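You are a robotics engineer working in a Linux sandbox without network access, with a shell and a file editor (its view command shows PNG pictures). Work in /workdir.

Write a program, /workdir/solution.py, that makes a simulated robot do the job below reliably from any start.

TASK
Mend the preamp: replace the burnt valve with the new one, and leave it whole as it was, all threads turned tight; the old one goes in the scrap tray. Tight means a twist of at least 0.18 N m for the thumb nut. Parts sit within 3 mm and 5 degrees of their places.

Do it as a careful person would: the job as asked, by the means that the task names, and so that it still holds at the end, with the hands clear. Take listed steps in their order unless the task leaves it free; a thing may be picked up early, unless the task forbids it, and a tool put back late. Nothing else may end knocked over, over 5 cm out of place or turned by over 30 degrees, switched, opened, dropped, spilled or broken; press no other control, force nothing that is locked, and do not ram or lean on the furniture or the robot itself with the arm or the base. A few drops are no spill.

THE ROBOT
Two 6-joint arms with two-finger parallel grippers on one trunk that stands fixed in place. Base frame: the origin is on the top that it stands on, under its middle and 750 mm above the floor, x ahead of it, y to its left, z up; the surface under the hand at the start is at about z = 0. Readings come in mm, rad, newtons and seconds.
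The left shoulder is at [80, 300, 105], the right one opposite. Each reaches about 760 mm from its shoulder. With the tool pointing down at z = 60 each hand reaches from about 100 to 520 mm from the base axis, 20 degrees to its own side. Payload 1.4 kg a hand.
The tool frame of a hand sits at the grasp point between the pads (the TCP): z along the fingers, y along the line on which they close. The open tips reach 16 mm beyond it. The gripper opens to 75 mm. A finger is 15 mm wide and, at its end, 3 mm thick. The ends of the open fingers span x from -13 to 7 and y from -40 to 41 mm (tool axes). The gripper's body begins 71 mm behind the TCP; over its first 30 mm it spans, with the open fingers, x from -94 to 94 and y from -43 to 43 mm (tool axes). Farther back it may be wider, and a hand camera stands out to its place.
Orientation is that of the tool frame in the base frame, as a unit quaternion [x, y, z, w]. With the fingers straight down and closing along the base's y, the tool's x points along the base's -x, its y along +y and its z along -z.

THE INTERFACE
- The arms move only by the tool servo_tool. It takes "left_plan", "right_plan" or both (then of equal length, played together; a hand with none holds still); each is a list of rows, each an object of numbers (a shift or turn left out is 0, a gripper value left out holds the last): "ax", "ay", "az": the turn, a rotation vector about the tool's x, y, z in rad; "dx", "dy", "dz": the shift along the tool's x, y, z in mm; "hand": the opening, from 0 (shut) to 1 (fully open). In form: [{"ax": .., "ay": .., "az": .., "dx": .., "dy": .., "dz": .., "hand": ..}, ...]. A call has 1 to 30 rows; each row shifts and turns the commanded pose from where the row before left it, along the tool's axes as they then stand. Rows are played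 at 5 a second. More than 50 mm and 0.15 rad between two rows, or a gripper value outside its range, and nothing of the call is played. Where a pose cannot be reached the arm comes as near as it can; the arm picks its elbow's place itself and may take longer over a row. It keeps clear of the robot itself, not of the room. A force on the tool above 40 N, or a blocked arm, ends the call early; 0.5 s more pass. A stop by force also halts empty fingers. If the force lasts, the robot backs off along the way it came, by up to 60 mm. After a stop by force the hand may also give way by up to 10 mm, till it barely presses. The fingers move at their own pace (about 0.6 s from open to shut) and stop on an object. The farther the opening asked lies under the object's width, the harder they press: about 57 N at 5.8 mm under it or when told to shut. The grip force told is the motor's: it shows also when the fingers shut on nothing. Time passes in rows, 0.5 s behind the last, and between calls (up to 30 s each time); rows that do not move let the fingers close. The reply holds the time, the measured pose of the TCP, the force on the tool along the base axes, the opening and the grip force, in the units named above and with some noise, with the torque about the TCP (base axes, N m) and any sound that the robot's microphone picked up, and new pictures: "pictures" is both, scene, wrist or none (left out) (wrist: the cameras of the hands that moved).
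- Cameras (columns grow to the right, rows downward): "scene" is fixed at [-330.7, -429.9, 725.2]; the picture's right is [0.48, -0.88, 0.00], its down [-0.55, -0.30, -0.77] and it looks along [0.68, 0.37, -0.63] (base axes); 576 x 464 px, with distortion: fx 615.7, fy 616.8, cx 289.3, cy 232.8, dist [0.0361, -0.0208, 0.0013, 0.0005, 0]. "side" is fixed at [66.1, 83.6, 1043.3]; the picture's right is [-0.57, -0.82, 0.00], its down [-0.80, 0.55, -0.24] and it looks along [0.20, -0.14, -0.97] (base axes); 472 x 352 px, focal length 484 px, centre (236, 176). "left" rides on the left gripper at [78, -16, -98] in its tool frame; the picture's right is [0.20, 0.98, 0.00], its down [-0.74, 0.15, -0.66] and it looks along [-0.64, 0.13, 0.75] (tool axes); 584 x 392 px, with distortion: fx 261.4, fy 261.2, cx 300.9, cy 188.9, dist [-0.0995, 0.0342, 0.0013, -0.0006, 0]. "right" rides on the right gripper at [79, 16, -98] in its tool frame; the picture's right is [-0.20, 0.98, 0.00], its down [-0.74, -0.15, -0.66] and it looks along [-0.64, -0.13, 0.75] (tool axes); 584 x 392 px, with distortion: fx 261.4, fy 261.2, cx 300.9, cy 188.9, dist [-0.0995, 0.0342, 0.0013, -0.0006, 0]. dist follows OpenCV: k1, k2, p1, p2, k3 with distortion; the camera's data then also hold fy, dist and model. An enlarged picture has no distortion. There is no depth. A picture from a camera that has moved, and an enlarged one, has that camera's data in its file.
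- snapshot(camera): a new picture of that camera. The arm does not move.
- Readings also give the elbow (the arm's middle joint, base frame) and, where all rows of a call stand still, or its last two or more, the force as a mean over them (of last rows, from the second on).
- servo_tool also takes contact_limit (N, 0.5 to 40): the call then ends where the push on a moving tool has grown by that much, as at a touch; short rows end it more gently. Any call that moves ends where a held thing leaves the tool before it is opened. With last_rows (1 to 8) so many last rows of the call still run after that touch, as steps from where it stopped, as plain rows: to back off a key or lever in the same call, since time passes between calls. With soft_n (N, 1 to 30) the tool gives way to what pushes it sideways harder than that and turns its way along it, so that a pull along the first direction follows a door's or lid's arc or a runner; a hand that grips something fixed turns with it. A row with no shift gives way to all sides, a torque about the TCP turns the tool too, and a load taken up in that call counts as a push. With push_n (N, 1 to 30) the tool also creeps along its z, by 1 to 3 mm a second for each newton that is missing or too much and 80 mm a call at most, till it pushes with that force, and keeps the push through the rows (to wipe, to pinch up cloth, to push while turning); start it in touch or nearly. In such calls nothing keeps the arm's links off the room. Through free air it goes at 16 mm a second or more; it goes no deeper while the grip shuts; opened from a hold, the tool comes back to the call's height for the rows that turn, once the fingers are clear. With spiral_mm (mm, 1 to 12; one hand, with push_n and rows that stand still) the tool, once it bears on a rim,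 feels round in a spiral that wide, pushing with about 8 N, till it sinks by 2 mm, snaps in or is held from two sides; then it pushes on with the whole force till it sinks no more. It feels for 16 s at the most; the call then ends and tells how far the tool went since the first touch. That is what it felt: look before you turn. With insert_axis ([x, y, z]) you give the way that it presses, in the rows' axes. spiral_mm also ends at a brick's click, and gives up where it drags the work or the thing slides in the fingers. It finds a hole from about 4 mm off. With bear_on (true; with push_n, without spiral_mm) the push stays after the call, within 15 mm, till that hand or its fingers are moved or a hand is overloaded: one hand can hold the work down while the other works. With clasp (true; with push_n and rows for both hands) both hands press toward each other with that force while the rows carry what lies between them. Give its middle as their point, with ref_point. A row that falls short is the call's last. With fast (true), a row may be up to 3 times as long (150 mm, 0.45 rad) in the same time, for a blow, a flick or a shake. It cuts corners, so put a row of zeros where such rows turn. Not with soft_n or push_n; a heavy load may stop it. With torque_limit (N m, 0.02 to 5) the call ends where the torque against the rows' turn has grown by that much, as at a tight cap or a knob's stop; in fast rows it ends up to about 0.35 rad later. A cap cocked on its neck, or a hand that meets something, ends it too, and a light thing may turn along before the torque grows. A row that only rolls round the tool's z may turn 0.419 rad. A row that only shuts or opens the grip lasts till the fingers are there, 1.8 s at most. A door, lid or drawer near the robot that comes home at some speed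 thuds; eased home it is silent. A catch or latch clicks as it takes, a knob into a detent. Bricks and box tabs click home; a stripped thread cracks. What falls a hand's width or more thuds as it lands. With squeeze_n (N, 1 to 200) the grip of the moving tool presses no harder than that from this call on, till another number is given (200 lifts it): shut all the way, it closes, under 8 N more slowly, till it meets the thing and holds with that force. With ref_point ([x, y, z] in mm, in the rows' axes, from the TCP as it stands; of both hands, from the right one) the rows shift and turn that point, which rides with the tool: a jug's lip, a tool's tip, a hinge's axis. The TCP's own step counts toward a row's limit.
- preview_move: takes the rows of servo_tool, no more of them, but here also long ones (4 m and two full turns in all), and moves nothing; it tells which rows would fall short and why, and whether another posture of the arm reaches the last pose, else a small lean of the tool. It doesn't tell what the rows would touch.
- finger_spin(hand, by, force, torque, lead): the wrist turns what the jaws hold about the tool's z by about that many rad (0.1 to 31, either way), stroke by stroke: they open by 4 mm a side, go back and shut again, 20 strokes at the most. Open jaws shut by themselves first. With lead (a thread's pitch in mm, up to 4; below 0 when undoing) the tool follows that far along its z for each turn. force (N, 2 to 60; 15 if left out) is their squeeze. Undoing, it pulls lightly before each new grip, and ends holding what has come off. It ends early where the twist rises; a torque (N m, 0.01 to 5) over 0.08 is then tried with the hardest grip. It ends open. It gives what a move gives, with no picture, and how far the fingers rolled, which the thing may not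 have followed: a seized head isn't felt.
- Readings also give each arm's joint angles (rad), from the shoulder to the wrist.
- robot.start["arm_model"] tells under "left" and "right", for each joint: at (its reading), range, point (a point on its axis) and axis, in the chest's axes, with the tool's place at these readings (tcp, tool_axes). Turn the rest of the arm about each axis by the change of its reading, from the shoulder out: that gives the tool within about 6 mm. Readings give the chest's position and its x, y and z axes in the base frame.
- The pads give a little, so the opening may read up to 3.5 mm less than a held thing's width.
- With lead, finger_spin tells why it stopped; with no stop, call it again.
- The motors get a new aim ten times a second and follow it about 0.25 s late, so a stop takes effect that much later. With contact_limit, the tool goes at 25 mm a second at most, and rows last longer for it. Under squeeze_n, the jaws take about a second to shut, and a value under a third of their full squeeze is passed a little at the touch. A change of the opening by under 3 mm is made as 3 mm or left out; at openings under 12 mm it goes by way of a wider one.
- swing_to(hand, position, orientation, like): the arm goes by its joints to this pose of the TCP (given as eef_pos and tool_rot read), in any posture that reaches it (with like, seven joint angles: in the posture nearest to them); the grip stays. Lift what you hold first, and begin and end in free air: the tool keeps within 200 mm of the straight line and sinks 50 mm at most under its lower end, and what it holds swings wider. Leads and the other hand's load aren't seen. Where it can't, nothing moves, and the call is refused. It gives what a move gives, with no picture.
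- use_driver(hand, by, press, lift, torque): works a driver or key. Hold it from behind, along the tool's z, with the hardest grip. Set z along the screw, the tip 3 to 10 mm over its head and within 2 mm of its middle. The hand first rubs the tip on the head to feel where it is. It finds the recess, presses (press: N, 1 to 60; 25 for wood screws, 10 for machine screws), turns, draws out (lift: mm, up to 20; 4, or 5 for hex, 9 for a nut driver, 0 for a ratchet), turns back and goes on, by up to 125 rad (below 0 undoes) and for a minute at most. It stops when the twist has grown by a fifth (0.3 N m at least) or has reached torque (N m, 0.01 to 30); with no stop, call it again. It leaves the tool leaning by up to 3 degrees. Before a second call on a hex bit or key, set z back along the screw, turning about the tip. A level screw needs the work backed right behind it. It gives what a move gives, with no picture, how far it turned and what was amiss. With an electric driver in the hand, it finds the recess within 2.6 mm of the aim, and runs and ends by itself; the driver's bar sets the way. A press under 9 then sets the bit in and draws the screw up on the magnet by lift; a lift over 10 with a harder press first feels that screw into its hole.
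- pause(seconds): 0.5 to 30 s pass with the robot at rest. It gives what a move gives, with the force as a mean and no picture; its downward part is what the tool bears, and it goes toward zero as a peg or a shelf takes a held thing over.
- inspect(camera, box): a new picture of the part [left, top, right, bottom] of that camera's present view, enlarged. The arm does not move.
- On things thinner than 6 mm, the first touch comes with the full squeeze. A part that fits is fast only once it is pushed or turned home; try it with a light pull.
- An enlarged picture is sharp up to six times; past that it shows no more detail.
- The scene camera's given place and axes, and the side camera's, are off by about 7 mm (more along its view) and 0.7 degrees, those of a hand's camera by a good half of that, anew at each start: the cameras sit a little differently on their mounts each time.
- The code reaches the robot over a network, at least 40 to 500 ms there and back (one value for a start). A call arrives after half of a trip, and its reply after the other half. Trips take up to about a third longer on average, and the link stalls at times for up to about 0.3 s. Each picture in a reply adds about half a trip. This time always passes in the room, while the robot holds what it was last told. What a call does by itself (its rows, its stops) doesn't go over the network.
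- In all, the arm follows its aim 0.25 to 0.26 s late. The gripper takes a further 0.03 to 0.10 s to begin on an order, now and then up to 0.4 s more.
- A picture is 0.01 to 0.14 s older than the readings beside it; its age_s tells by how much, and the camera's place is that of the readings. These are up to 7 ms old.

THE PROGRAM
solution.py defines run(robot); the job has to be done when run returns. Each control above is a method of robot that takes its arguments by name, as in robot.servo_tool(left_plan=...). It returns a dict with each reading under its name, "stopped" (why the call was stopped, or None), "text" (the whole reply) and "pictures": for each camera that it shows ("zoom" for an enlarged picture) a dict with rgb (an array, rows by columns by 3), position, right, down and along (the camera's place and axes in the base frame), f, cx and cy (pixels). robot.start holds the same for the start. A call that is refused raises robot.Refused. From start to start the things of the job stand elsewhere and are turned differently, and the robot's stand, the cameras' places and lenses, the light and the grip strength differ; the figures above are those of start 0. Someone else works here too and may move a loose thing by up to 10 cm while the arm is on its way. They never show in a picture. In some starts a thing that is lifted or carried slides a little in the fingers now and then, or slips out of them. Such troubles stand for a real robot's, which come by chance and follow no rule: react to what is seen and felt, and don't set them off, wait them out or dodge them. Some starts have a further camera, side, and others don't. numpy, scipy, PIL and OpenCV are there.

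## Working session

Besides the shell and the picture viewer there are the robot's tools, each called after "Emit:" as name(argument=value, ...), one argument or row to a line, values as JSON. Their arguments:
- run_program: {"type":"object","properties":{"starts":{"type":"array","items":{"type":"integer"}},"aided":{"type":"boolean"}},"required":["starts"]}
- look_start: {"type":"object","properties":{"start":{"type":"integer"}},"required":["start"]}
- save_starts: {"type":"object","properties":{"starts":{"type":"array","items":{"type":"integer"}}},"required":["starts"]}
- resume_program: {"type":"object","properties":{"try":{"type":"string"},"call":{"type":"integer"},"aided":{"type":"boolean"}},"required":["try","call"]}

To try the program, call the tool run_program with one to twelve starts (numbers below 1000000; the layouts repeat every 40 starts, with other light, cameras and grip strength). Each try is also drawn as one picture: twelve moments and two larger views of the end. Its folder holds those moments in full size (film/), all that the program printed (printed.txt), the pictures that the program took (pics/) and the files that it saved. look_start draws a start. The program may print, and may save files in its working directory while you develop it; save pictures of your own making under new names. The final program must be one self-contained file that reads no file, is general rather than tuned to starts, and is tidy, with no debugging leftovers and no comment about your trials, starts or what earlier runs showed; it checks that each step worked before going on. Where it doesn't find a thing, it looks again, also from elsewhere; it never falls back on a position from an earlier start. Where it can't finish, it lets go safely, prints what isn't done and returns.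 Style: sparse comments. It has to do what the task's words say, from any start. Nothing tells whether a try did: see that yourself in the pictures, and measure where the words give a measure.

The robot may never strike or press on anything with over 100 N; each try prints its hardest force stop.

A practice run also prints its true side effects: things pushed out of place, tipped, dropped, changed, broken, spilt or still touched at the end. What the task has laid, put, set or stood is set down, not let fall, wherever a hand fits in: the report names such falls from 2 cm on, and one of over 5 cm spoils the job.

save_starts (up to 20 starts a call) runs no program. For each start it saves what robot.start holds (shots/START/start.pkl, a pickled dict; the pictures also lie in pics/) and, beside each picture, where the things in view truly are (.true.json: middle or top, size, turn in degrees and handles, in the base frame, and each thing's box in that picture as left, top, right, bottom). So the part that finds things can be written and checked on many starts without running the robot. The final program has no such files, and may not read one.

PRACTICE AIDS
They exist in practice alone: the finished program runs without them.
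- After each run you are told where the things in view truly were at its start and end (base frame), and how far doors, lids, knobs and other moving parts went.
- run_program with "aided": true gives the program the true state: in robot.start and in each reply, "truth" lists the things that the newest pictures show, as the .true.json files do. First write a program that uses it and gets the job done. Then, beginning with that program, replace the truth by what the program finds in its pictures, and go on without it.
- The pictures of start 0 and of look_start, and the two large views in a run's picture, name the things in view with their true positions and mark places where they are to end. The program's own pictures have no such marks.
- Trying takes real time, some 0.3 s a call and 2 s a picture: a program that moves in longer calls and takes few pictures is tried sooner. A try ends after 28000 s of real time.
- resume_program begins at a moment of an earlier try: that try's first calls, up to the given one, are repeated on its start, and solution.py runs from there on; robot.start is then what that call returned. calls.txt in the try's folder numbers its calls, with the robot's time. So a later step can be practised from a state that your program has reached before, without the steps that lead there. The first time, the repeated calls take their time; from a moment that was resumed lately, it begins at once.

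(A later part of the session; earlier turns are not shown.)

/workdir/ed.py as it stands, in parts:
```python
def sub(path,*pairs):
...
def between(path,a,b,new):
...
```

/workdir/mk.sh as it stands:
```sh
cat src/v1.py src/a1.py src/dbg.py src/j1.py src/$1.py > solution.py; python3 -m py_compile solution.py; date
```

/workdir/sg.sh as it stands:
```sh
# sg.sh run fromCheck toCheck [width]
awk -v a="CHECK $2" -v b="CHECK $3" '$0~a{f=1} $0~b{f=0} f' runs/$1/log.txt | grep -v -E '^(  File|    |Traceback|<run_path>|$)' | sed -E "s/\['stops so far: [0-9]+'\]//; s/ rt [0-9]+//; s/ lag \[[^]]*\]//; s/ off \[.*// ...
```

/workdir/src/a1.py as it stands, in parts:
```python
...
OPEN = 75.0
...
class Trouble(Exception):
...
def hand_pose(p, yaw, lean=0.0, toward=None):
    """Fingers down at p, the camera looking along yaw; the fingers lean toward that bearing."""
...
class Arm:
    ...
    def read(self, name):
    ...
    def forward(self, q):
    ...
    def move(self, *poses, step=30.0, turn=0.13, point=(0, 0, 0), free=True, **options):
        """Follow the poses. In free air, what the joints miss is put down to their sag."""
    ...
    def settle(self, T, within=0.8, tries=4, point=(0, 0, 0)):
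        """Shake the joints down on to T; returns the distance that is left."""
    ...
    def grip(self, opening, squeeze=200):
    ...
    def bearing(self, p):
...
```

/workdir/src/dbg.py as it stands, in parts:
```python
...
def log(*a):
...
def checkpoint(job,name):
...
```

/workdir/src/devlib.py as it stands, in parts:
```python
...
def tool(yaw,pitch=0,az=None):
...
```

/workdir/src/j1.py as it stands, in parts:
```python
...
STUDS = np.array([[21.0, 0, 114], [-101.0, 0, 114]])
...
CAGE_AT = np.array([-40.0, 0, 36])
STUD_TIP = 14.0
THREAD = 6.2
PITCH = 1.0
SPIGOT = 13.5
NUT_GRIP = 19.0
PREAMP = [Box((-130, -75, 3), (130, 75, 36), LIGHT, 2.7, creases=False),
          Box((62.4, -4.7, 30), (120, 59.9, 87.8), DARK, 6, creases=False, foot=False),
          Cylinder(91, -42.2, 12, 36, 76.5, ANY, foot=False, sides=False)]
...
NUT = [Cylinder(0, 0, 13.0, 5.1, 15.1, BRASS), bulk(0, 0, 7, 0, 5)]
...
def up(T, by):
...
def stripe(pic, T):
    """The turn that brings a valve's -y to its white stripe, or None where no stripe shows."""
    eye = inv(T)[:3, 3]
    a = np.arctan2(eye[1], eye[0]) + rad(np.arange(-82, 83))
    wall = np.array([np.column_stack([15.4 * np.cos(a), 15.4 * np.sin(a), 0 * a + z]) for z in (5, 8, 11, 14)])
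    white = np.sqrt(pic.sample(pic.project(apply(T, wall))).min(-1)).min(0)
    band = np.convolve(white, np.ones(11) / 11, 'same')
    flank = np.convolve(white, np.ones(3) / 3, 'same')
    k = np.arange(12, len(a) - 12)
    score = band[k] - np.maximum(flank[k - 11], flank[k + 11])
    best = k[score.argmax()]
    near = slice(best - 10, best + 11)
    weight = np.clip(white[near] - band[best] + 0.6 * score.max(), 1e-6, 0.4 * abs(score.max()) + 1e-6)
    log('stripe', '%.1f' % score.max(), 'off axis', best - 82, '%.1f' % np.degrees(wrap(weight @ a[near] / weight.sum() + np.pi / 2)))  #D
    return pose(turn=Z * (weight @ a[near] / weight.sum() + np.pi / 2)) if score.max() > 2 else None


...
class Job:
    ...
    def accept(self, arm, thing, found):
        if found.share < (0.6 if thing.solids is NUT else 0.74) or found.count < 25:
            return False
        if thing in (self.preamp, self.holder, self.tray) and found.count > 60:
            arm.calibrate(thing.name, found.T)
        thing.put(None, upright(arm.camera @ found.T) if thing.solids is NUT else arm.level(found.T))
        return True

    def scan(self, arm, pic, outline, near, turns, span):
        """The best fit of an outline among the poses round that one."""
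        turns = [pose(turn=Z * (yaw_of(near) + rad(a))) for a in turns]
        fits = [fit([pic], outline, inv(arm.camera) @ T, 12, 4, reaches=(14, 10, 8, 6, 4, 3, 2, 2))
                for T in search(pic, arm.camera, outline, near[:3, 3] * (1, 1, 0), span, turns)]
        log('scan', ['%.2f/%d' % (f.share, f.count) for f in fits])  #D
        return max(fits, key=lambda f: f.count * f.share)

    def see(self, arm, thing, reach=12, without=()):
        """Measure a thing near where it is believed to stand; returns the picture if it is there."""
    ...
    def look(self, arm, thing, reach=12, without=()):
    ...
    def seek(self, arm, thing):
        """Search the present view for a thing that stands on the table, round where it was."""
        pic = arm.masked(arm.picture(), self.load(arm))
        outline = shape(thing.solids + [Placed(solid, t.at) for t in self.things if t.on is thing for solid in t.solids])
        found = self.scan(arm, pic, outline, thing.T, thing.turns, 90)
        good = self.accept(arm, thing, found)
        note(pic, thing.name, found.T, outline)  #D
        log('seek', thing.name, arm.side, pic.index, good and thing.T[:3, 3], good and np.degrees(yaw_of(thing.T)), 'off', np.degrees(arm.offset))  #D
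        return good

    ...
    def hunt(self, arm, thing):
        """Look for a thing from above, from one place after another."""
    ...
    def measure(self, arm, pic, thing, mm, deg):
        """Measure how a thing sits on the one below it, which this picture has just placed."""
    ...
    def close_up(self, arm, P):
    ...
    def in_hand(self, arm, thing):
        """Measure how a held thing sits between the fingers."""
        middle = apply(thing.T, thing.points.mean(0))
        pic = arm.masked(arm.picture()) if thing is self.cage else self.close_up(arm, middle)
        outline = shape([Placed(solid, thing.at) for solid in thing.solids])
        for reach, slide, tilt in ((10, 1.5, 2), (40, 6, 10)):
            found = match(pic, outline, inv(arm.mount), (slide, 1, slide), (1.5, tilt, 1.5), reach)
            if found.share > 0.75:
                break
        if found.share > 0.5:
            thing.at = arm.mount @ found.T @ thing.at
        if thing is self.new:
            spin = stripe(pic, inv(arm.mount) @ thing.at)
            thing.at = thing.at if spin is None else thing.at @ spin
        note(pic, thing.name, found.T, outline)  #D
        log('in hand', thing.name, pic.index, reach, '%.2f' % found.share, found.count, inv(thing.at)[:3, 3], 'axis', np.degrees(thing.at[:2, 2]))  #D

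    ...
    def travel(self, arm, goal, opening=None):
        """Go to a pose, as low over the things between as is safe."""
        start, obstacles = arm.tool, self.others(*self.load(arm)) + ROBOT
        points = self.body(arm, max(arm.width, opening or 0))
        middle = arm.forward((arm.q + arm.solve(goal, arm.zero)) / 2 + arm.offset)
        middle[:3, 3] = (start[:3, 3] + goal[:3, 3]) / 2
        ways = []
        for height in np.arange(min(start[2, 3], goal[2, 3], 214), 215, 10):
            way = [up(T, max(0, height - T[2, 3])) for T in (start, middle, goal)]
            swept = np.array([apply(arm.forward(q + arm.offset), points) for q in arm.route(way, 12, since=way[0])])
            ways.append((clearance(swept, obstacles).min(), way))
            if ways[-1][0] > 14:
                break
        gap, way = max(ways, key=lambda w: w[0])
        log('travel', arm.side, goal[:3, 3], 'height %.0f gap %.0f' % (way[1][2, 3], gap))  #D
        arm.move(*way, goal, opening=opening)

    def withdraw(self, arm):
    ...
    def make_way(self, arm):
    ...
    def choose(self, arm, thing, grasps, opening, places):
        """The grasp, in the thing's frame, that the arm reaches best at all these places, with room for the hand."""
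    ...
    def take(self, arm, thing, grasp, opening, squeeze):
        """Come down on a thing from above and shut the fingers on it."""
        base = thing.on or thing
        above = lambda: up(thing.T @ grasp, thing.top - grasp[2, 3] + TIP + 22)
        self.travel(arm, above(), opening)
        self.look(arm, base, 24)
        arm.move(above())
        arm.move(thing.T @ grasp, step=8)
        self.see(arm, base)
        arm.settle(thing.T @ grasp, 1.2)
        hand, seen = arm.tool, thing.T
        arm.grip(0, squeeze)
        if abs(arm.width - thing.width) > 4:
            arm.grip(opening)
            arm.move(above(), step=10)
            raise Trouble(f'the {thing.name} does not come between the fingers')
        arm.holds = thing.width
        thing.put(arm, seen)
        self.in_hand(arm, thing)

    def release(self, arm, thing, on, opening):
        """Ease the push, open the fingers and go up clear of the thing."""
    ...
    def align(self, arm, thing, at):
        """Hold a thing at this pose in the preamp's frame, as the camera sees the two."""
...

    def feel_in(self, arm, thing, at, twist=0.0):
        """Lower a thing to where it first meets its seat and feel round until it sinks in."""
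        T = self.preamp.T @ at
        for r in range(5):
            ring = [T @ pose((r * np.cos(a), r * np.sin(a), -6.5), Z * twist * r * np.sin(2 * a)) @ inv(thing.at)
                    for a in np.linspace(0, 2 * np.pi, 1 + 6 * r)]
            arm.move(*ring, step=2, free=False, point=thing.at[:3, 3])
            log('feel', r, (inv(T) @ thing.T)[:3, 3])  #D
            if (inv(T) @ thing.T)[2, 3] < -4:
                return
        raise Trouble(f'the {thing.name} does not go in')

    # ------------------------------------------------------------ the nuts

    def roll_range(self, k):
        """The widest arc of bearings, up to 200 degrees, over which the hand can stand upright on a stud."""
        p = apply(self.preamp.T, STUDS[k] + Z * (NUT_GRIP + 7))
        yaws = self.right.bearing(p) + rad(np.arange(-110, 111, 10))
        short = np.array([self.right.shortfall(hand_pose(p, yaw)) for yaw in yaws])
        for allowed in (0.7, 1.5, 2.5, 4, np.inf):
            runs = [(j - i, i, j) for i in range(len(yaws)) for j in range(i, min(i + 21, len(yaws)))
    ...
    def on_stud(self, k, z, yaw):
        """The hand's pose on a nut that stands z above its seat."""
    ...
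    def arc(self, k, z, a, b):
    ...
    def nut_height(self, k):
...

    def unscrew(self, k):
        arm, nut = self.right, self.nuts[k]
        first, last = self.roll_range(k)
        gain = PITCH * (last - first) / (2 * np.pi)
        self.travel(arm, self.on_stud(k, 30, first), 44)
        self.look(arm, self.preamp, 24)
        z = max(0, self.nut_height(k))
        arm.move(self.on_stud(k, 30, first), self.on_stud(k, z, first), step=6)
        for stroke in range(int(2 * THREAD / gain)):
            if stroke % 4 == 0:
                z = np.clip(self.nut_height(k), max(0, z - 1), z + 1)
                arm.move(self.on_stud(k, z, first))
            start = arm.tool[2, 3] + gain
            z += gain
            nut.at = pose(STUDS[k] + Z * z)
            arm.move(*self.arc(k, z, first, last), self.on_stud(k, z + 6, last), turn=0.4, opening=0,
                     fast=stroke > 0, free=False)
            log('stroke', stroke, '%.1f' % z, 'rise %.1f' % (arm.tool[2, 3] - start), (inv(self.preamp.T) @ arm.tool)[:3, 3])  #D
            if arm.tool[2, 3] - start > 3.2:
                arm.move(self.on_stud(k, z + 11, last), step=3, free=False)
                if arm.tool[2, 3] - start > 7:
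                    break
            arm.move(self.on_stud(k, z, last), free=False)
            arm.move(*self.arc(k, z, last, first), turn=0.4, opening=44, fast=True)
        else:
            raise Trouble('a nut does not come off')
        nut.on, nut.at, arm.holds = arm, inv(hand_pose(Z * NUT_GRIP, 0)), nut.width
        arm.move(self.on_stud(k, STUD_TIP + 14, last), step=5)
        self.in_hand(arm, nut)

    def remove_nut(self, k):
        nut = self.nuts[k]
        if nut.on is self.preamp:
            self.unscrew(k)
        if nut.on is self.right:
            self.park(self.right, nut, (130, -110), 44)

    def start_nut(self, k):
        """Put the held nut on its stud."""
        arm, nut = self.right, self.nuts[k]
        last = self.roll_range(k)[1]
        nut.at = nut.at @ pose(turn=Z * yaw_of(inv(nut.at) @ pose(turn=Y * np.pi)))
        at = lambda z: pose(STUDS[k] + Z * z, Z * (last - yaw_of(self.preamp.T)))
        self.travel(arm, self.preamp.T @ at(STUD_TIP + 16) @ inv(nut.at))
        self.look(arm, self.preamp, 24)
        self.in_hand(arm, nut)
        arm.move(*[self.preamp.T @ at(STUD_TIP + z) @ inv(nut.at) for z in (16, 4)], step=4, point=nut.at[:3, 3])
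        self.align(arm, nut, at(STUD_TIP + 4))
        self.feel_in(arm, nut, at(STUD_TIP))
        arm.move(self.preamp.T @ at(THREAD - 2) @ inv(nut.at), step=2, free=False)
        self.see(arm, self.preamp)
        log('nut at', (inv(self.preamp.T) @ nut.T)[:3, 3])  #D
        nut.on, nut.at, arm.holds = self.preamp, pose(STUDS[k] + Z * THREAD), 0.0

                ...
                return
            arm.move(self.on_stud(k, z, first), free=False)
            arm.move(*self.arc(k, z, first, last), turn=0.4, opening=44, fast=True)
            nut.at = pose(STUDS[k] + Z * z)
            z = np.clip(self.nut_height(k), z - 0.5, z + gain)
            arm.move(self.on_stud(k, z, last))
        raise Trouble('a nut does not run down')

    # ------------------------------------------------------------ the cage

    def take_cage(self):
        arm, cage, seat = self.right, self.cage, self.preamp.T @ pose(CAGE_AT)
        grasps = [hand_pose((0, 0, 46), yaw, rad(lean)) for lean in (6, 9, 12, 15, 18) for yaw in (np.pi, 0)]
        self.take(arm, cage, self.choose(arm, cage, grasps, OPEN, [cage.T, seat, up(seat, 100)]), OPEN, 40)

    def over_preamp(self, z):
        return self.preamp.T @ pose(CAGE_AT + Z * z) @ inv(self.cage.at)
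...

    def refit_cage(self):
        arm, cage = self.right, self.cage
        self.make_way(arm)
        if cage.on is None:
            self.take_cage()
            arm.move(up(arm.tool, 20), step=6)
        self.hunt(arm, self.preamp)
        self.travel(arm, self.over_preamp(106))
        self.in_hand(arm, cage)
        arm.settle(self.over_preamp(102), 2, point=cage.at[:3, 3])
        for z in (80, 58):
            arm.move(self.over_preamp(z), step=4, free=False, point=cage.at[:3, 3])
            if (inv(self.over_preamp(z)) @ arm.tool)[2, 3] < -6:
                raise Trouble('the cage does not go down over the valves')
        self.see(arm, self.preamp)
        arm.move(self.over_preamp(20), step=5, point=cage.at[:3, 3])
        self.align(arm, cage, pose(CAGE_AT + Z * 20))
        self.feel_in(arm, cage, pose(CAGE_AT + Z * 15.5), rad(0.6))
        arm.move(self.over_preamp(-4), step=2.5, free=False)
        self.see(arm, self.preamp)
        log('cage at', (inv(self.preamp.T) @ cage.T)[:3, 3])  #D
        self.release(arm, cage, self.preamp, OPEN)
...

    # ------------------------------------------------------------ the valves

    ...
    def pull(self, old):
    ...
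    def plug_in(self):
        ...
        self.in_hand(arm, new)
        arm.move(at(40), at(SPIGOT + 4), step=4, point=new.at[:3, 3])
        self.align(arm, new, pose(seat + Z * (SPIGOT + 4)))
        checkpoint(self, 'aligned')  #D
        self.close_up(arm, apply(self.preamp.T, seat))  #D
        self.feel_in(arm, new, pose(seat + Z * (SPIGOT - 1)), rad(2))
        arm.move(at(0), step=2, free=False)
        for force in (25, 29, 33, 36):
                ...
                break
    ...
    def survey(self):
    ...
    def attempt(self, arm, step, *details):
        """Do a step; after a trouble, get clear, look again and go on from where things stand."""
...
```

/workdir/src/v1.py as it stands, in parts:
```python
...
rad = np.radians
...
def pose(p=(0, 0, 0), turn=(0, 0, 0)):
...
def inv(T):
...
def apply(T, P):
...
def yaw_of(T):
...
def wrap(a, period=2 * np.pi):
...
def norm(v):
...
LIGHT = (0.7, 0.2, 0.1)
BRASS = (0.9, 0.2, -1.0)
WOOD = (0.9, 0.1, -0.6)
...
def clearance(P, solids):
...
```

```bash
cd /workdir; grep -l 'left the tool' runs/*/log.txt runs/*/printed.txt 2>/dev/null; ls runs | tr '\n' ' '; echo; for f in $(grep -l 'left the tool' runs/*/log.txt); do echo $f; grep -B3 -m1 'left the tool' $f | cut -c1-150; done; sh sg.sh 014_start8 aligned plugged 200 | head -14
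```

```text
runs/013_start5/log.txt
runs/013_start8/log.txt
runs/014_start2/log.txt
runs/014_start22/log.txt
runs/014_start5/log.txt
003_start0 004_start0 005_start1 005_start2 005_start8 005_start9 006_start1 006_start8 007_start8 008_start8 009_start2 009_start8 010_start13 010_start2 010_start22 010_start8 011_start2 011_start22 011_start8 012_start2 012_start22 012_start8 013_start2 013_start22 013_start5 013_start8 014_start2 014_start22 014_start5 014_start8 015_start11 015_start2 
runs/013_start5/log.txt
in hand thumb nut 11 10 0.82 32 [ 0.36 -0.24 18.57] axis [-0.08  0.09]
spot thumb nut [135.  30.] 77.18881790704437 gap 30.528004526815277
travel right [135.31  30.3   42.57] height 163 gap 16
  57 right=15 t 124.5 rt 316 [133.8  33.4  46.8] F [0.6 1.  0.5] T [ 0.01  0.01 -0.01] w 0.0 37.4 lag [-0.1  0.5  1.8 -1.2  0.2  0. ] stopped in row 1
runs/013_start8/log.txt
in hand cage 26 10 1.00 80 [-0.36  0.33 45.56] axis [-8.8  -0.18]
spot cage [180.  45.] -169.1249037440021 gap 33.89778539732876
travel right [180.42  44.75  69.56] height 190 gap 16
  128 right=17 t 258.4 rt 726 [179.7  44.8  97.1] F [-0.4 -0.7 -1.1] T [ 0.01 -0.02  0.01] w 25.9 0.1 lag [ 0.1  1.2  6.1 -6.5  0.2  0.2] stopped in r
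runs/014_start2/log.txt
see preamp right 113 0.80 265 [ 300.36 -143.31   -0.  ] -96.27 tool in it [ 21.94  -0.36 133.34] off [-0.    0.48 -0.14  0.54  0.24 -0.2 ]
measure thumb nut 113 0.97 63 [ 21.35  -0.15 114.83] [ 0.02  0.25 -0.  ]
  433 right=1 t 907.4 rt 2030 [ 297.3 -164.6  132.3] F [ 0.2 -0.4 -0.7] T [ 0.   -0.04  0.03] w 43.8 0.1 lag [ 0.   0.4 -0.7  0.3 -0.4 -0.5]  
  434 right=27 squee=15 fast=False torqu=0.2 t 918.5 rt 2061 [ 307.1 -182.   130.1] F [-0.1  0.5  0.5] T [-0.01 -0.02 -0.02] w 0.0 5.3 lag [ 0.9 -0.4 
runs/014_start22/log.txt
see preamp right 85 0.83 106 [ 265.42 -146.92   -0.  ] -75.20 tool in it [-101.79    1.09  137.59] off [ 0.01  0.64  1.15 -0.99  0.66 -1.21]
measure thumb nut 85 0.03 2 [-101.      0.    119.64] [0. 0. 0.]
  279 right=1 t 554.5 rt 1327 [238.6 -50.9 137.3] F [0.6 1.1 0.1] T [-0.02 -0.03  0.02] w 44.1 0.0 lag [-0.3 -0.6  0.3  0.1 -0.4 -0.3]  
  280 right=13 squee=15 fast=True torqu=0.2 t 558.4 rt 1330 [239.9 -49.6 138.9] F [ 0.3 -2.3 -0.9] T [ 0.01 -0.01  0.04] w 0.0 39.5 lag [-16.   -2.2  
runs/014_start5/log.txt
  275 right=4 t 500.1 rt 1182 [  89.  -122.8   43.6] F [ 0.9 -0.2 -2. ] T [ 0.   -0.02  0.02] w 25.7 55.1 lag [ 0.4 -0.1 -0.8  0.4  0.   0.2]  
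range [-32.89 167.11] 0.7
travel right [216.54 -57.62 164.12] height 154 gap 15
  276 right=17 t 501.9 rt 1185 [  92.3 -123.1  152.1] F [-0.5 -0.5 -1.3] T [ 0.05 -0.02 -0.02] w 0.0 42.3 lag [-15.1  12.7 -14.3   2.4  -0.8 -99.6] st
CHECK aligned call 192
 194 left_=7 t 356.6 [ 286.9 -147.1 109.6] F [ 0.8 -0.9 3.4] T [ 0.06 0.04 -0.01] w 26.9 34.2 
feel 0 [4.85 1.63 1.34]
 195 left_=11 t 359.4 [ 287.6 -146.9 110.2] F [-0.8 1.8 -0.9] T [-0.04 0.02 -0.05] w 26.9 34.6 
feel 1 [4.76 2.32 1.93]
 196 left_=17 t 363.4 [ 286.8 -148.9 110.4] F [-1.2 2.2 -1.2] T [-0.01 -0.02 0. ] w 26.9 34.3 
feel 2 [6.78 1.52 2.18]
 197 left_=23 t 368.7 [ 286.8 -148.9 110.8] F [ 1.8 -0.9 1.4] T [ 0.01 0.01 -0.01] w 26.9 34.3 
feel 3 [6.68 1.24 2.53]
 198 left_=29 t 375.1 [ 286.4 -149.8 109.8] F [ 1.4 -1.1 1.1] T [ 0.03 -0.02 -0.02] w 26.9 34.1 
feel 4 [7.49 0.98 1.57]
TROUBLE Trouble('the new valve does not go in')
 199 left_=1 t 375.9 [ 286.8 -150.9 110.3] F [-0.6 0.6 -0.4] T [-0.02 0.03 -0.02] w 26.9 33.9 
 200 left_=11 t 378.7 [ 287.1 -149.6 205.2] F [-1.2 2.7 -1.4] T [-0.07 0. 0. ] w 26.9 34.7 
```

```bash
cd /workdir; cat ed.py; cp src/j1.py src/j1_014.py; cat > p1.py <<'E'
from ed import *
sub('src/v1.py',"BRASS = (0.9, 0.2, -1.0)","BRASS = (0.6, 0, -1.0)")
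J='src/j1.py'
sub(J,"15.4 * np.cos(a), 15.4 * np.sin(a)","16.1 * np.cos(a), 16.1 * np.sin(a)",
"""        if thing is self.new:
            spin = stripe(pic, inv(arm.mount) @ thing.at)
            thing.at = thing.at if spin is None else thing.at @ spin
""","",
"""        if found.share < (0.6 if thing.solids is NUT else 0.74) or found.count < 25:
            return False
""","""        if found.share < (0.62 if found.count > 100 else 0.74) or found.count < 25:
            return False
""",
"""        middle = arm.forward((arm.q""","""        if clearance(apply(goal, points), obstacles) < -2:
            raise Trouble(f'there is no room for the {arm.side} hand')
        middle = arm.forward((arm.q""",
"        hand, seen = arm.tool, thing.T\n","        seen = thing.T\n",
"NUT_GRIP = 19.0\n","NUT_GRIP = 19.0\nTIGHT = 0.32\n")
between(J,"    def feel_in(","    # ------------------------------------------------------------ the nuts",'''    def feel_in(self, arm, thing, at, twist):
        """Lower a thing to where it first meets its seat and feel round until it sinks in."""
        T, drift = self.preamp.T @ at, np.zeros(3)
        for r in (0, 2, 3.5, 5):
            ring = [(r * np.cos(a), r * np.sin(a), np.sin(2 * a)) for a in np.arange(0, 2 * np.pi, 2 / r)] if r else []
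            arm.move(*[T @ pose(np.array([x, y, -6.5]) - drift, Z * twist * s) @ inv(thing.at)
                       for x, y, s in ring + [(0, 0, 0)]], step=2, free=False, point=thing.at[:3, 3])
            off = (inv(T) @ thing.T)[:3, 3]
            log('feel', r, off)  #D
            if off[2] < -4:
                return True
            drift += np.clip(off, -4, 4) * (0.7, 0.7, 0)
        return False

    def insert(self, arm, thing, at, twist):
        """Bring a thing just over this pose in the preamp's frame, where it meets its seat, and get it started."""
        for _ in range(4):
            arm.move(self.preamp.T @ up(at, 5) @ inv(thing.at), step=4, point=thing.at[:3, 3])
            self.align(arm, thing, up(at, 5))
            if self.feel_in(arm, thing, at, twist):
                return
        raise Trouble(f'the {thing.name} does not go in')

''')
between(J,"    def unscrew(","    def remove_nut(",'''    def straddle(self, k, yaw):
        """Put the open fingers round a nut on its stud; returns the nut's height."""
        arm = self.right
        self.travel(arm, self.on_stud(k, 30, yaw), 44)
        self.look(arm, self.preamp, 24)
        z = max(0, self.nut_height(k))
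        arm.move(self.on_stud(k, 30, yaw), self.on_stud(k, z, yaw), step=6)
        return z

    def unscrew(self, k):
        arm, nut = self.right, self.nuts[k]
        first, last = self.roll_range(k)
        gain = PITCH * (last - first) / (2 * np.pi)
        z = self.straddle(k, first)
        for stroke in range(int(2 * THREAD / gain)):
            if stroke % 4 == 0:
                z = np.clip(self.nut_height(k), max(0, z - 1), z + 1)
                arm.move(self.on_stud(k, z, first))
            start = arm.tool[2, 3] + gain
            z += gain
            nut.at = pose(STUDS[k] + Z * z)
            arm.move(*self.arc(k, z, first, last), self.on_stud(k, z + 6, last), turn=0.4, opening=0,
                     fast=stroke > 0, free=False)
            log('stroke', stroke, '%.1f' % z, 'rise %.1f' % (arm.tool[2, 3] - start), (inv(self.preamp.T) @ arm.tool)[:3, 3])  #D
            if arm.tool[2, 3] - start > 3.2:
                arm.move(self.on_stud(k, z + 11, last), step=3, free=False)
                if arm.tool[2, 3] - start > 7:
                    break
            arm.move(self.on_stud(k, z, last), free=False)
            arm.move(*self.arc(k, z, last, first), turn=0.4, opening=44, fast=True)
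        else:
            raise Trouble('a nut does not come off')
        nut.on, nut.at, arm.holds = arm, inv(hand_pose(Z * NUT_GRIP, 0)), nut.width
        arm.move(self.on_stud(k, STUD_TIP + 14, last), step=5)
        self.in_hand(arm, nut)

''')
between(J,"    def start_nut(","    # ------------------------------------------------------------ the cage",'''    def take_nut(self, nut):
        arm = self.right
        grasps = [inv(nut.T) @ hand_pose(nut.T[:3, 3] + Z * NUT_GRIP, arm.bearing(nut.T[:3, 3]) + rad(a))
                  for a in (0, 30, -30, 60, -60, 90, -90)]
        self.take(arm, nut, self.choose(arm, nut, grasps, 44, [nut.T]), 44, 200)
        arm.move(up(arm.tool, 20), step=6)

    def start_nut(self, k):
        """Put the held nut on its stud, turn it a stroke and try it with a light pull."""
        arm, nut = self.right, self.nuts[k]
        first, last = self.roll_range(k)
        nut.at = nut.at @ pose(turn=Z * yaw_of(inv(nut.at) @ pose(turn=Y * np.pi)))
        at = lambda z, yaw: pose(STUDS[k] + Z * z, Z * (yaw - yaw_of(self.preamp.T)))
        hand = lambda z, yaw: self.preamp.T @ at(z, yaw) @ inv(nut.at)
        self.travel(arm, hand(STUD_TIP + 18, last))
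        self.look(arm, self.preamp, 24)
        self.in_hand(arm, nut)
        arm.move(hand(STUD_TIP + 18, last), point=nut.at[:3, 3])
        self.insert(arm, nut, at(STUD_TIP, last), rad(6))
        arm.move(hand(THREAD - 3, last), step=2, free=False)
        arm.move(*[hand(THREAD - 3, yaw) for yaw in np.linspace(last, first, 14)], turn=0.15, free=False)
        low = arm.tool[2, 3]
        log('nut at', (inv(self.preamp.T) @ nut.T)[:3, 3])  #D
        arm.move(hand((inv(self.preamp.T) @ nut.T)[2, 3] - STUDS[k][2] + 8, first), step=2, free=False)
        log('pull', arm.tool[2, 3] - low)  #D
        if arm.tool[2, 3] - low > 5:
            raise Trouble('a nut does not take the thread')
        arm.move(hand(THREAD, first), step=3, free=False)
        nut.on, nut.at = self.preamp, pose(STUDS[k] + Z * (THREAD - 0.5))
        arm.grip(44)

    def tighten(self, k, z, yaw):
        """Turn a nut on in small steps; returns whether it bears the twist of a tight one."""
        arm = self.right
        arm.grip(0)
        twists = [0]
        for turn in range(2, 46, 3):
            arm.move(self.on_stud(k, z, yaw - rad(turn)), free=False)
            twists.append(arm.read('ft_torque')[2])
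            if min(twists[-2:]) > TIGHT or abs(arm.width - self.nuts[k].width) > 3:
                break
        log('tighten', np.array(twists))  #D
        arm.move(arm.tool, free=False)
        arm.grip(44)
        return min(twists[-2:]) > TIGHT

    def run_down(self, k):
        arm, nut = self.right, self.nuts[k]
        first, last = self.roll_range(k)
        gain = PITCH * (last - first) / (2 * np.pi)
        z = nut.at[2, 3] - STUDS[k][2]
        if norm((self.on_stud(k, z, first) - arm.tool)[:3, 3]) > 6:
            z = self.straddle(k, last)
        yaw, stiff = yaw_of(arm.tool @ pose(turn=Y * np.pi)), False
        for _ in range(int(3 * THREAD / gain)):
            middle = (first + last) / 2
            arm.move(*self.arc(k, z, middle + wrap(yaw - middle), last), turn=0.4, opening=44, fast=True)
            z = max(0, np.clip(self.nut_height(k), z - 1, z + 1))
            arm.move(self.on_stud(k, z, last))
            if stiff and self.tighten(k, z, last):
                break
            if not stiff:
                nut.at = pose(STUDS[k] + Z * max(0, z - gain))
                reply = arm.move(*self.arc(k, z - gain, last, first), turn=0.4 if z > 1.5 else 0.14, opening=0,
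                                 fast=z > 1.5, torque_limit=0.2, free=False)
                arm.move(arm.tool, free=False)
                z = max(0, z - gain)
                log('stroke', '%.1f' % z, (inv(self.preamp.T) @ arm.tool)[:3, 3], reply['cut'])  #D
            stiff = not stiff and (reply['cut'] or arm.read('ft_torque')[2] > 0.2)
            yaw = yaw_of(arm.tool @ pose(turn=Y * np.pi))
        else:
            raise Trouble('a nut does not get tight')
        arm.move(up(arm.tool, 32), step=8)
        if self.nut_height(k) > 2:
            raise Trouble('a nut is tight but not down on the cage')

    def refit_nut(self, k):
        nut = self.nuts[k]
        if nut.on is None:
            self.take_nut(nut)
        if nut.on is self.right:
            self.start_nut(k)
        self.run_down(k)

''')
between(J,"    def refit_cage(","    # ------------------------------------------------------------ the valves",'''    def lower_cage(self):
        arm, cage = self.right, self.cage
        self.hunt(arm, self.preamp)
        self.travel(arm, self.over_preamp(106))
        self.in_hand(arm, cage)
        arm.settle(self.over_preamp(102), 2, point=cage.at[:3, 3])
        for z in (80, 58):
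            arm.move(self.over_preamp(z), step=4, free=False, point=cage.at[:3, 3])
            if (inv(self.over_preamp(z)) @ arm.tool)[2, 3] < -6:
                raise Trouble('the cage does not go down over the valves')
        self.see(arm, self.preamp)
        self.in_hand(arm, cage)
        self.insert(arm, cage, pose(CAGE_AT + Z * 15.5), rad(1.5))

    def seat_cage(self, vigour):
        """The studs have shoulders: work the cage to and fro until its holes are down over them."""
        arm, cage = self.right, self.cage
        arm.move(self.over_preamp(0), step=2.5, free=False)
        self.see(arm, self.preamp)
        for r in vigour * np.array([2.0, 4.0]):
            ring = [pose((r * np.cos(a), r * np.sin(a), -2), Z * rad(0.6) * r * np.sin(3 * a)) for a in np.arange(18) * 0.35]
            arm.move(*[self.preamp.T @ pose(CAGE_AT) @ T @ inv(cage.at) for T in ring], self.over_preamp(-2), free=False)
            log('cage at', (inv(self.preamp.T) @ cage.T)[:3, 3])  #D
        self.release(arm, cage, self.preamp, OPEN)
        self.measure(arm, self.look(arm, self.preamp, without=[cage]), cage, 3, 3)
        ends = apply(cage.at, (STUDS - CAGE_AT) * X)[:, 2] - CAGE_AT[2]
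        log('cage ends', ends)  #D
        return ends.max() < 1.5

    def refit_cage(self):
        arm, cage = self.right, self.cage
        self.make_way(arm)
        if cage.on is None:
            self.take_cage()
            arm.move(up(arm.tool, 20), step=6)
        if cage.on is arm:
            self.lower_cage()
        for vigour in (1, 1.5, 0.7, 2):
            if cage.on is not arm:
                self.take_cage()
            if self.seat_cage(vigour):
                cage.at = pose(np.r_[cage.at[:2, 3], CAGE_AT[2]], Z * yaw_of(cage.at))
                return
        raise Trouble('the cage does not sit down on the chassis')

''')
sub(J,"""        arm.move(at(40), at(SPIGOT + 4), step=4, point=new.at[:3, 3])
        self.align(arm, new, pose(seat + Z * (SPIGOT + 4)))
        checkpoint(self, 'aligned')  #D
        self.close_up(arm, apply(self.preamp.T, seat))  #D
        self.feel_in(arm, new, pose(seat + Z * (SPIGOT - 1)), rad(2))
""","""        arm.move(at(40), point=new.at[:3, 3])
        self.insert(arm, new, pose(seat + Z * (SPIGOT - 1)), rad(4))
""",
"""        found = self.scan(arm, pic, outline, thing.T, thing.turns, 90)
""","""        taken = [t.T[:3, 3] for t in self.things if t is not thing and t.solids is thing.solids and t.placed]
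        found = self.scan(arm, pic, outline, thing.T, thing.turns, 90, taken)
""",
"def scan(self, arm, pic, outline, near, turns, span):","def scan(self, arm, pic, outline, near, turns, span, taken=()):",
"""        return max(fits, key=lambda f: f.count * f.share)
""","""        for f in fits:
            f.share *= all(norm((arm.camera @ f.T)[:3, 3] - p) > 20 for p in taken)
        return max(fits, key=lambda f: f.count * f.share)
""")
E
python3 p1.py; cat > src/e7.py <<'E'
@guarded
def run(robot):
    job=Job(robot);R,L=job.right,job.left
    job.survey();checkpoint(job,'nut0')
    job.attempt(R,job.remove_nut,0);checkpoint(job,'nut1')
    job.attempt(R,job.remove_nut,1);checkpoint(job,'cage')
    job.attempt(R,job.remove_cage);checkpoint(job,'open')
    job.attempt(R,job.scrap_old);checkpoint(job,'laid')
    job.attempt(L,job.plug_in);checkpoint(job,'plugged')
    job.attempt(R,job.refit_cage);checkpoint(job,'caged')
    job.attempt(R,job.refit_nut,1);checkpoint(job,'tight1')
    job.attempt(R,job.refit_nut,0);checkpoint(job,'tight0')
    job.withdraw(R)
E
sh mk.sh e7; cat fake.py
```

```text
def sub(path,*pairs):
    s=open(path).read()
    for a,b in zip(pairs[::2],pairs[1::2]):
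        assert s.count(a)==1,(s.count(a),a)
        s=s.replace(a,b)
    open(path,'w').write(s)
def between(path,a,b,new):
    s=open(path).read();i=s.index(a);j=s.index(b,i+1) if b else len(s)
    open(path,'w').write(s[:i]+new+s[j:])
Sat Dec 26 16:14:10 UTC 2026
"""kinematic stand-in: perfect arm, blank pictures; for catching slips of the pen"""
import pickle,sys,os
from tr import truth
os.makedirs('/tmp/fk',exist_ok=True)
src=open('/workdir/solution.py').read();os.chdir('/tmp/fk')
for f in os.listdir('.'):os.remove(f)
exec(src)
class Fake:
    class Refused(Exception):pass
    def __init__(s,n): s.start=pickle.load(open(f'/workdir/shots/{n}/start.pkl','rb'));s.n=n
    def snapshot(s,camera,box=None): return dict(pictures={camera:s.start['pictures'][camera]})
    inspect=snapshot
CMD={};ROWS=[0];JOB=[None]
def _call(self,name,**o):
    T=CMD.setdefault(id(self),self.forward(self.q));q=self.q;off=self.offset;self.offset=0*off
    rows=o.get(self.side+'_plan',[]);assert name!='servo_tool' or 0<len(rows)<=30;ROWS[0]+=len(rows)+3
    for r in rows:
        g=lambda ks:np.array([r.get(k,0) for k in ks]);d,a=g(('dx','dy','dz')),g(('ax','ay','az'));p=3 if o.get('fast') else 1
        assert norm(d)<=50*p and norm(a)<=.15*p,(d,a)
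        T=T@pose(d,a)
        if 'hand' in r:self.readings[self.side+'_width']=max(r['hand']*75,55 if norm((JOB[0].cage.T@pose(Z*46)-self.tool)[:2,3])<15 else 26)
    if rows:q=self.aim.copy()
    self.offset=off;CMD[id(self)]=T;qq=self.read('joint angles');qq[self.used]=q;self.readings[self.side+'_joint angles']=qq
    self.readings[self.side+'_ft_torque']=[0,0,3]
    return dict(stopped='torque' if 'torque_limit' in o and not o.get('fast') else None,text='click')
Arm.call=_call;Arm.led=lambda s,p:p
match=lambda pic,o,T0,*a:(o(inv(T0)[:3,3]),Fit(T0,1.,99))[1]
Arm.calibrate=lambda *a:0
Job.seek=lambda *a:True
_stripe=stripe;stripe=lambda *a:(_stripe(*a),np.eye(4))[1]
def _survey(job):
    JOB[0]=job;T=truth(job.right.robot.n)
    for th,name,alt in((job.preamp,'preamp',0),(job.tray,'scrap tray',(300,-380)),(job.holder,'valve holder',(290,190))):
        t=[t for t in T if t['name']==name];th.at=pose(t[0]['centre'][:2]+[0],Z*rad(t[0]['yaw'])) if t else pose((*alt,0),-Z*1.57)
    job.right.move(hand_pose((200,-200,168),rad(20)));job.withdraw(job.left);job.burnt=int(os.environ.get('B',0))
    print('--',job.right.robot.n,job.preamp.T[:2,3],np.degrees(yaw_of(job.preamp.T)))
Job.survey=_survey
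if __name__=='__main__':
    SHOW=os.environ.get('SHOW','spot,choose').split(',')
    log=lambda *a:print(*a) if a[0] in SHOW or str(a[0]).startswith('Trace') else None
    for n in map(int,sys.argv[1:]):
        t=time.time();ROWS[0]=0;run(Fake(n));print('cpu %.0f s, robot %.0f s'%(time.time()-t,ROWS[0]/5))
```

```bash
cd /workdir; sed -i "s|^exec(src)|exec(src.replace('- low > 5','- low > 500'))|" fake.py; SHOW=TROUBLE,tighten,stroke python3 fake.py 8 2>&1 | tail -12
```

```text
tighten [0 3 3]
TROUBLE Trouble('a nut is tight but not down on the cage')
Traceback (most recent call last):
  File "<string>", line 727, in run
  File "<string>", line 1473, in run
  File "<string>", line 1452, in attempt
  File "<string>", line 1237, in refit_nut
  File "<string>", line 1229, in run_down
Trouble: a nut is tight but not down on the cage

EXC Trouble('a nut is tight but not down on the cage')
cpu 17 s, robot 330 s
```

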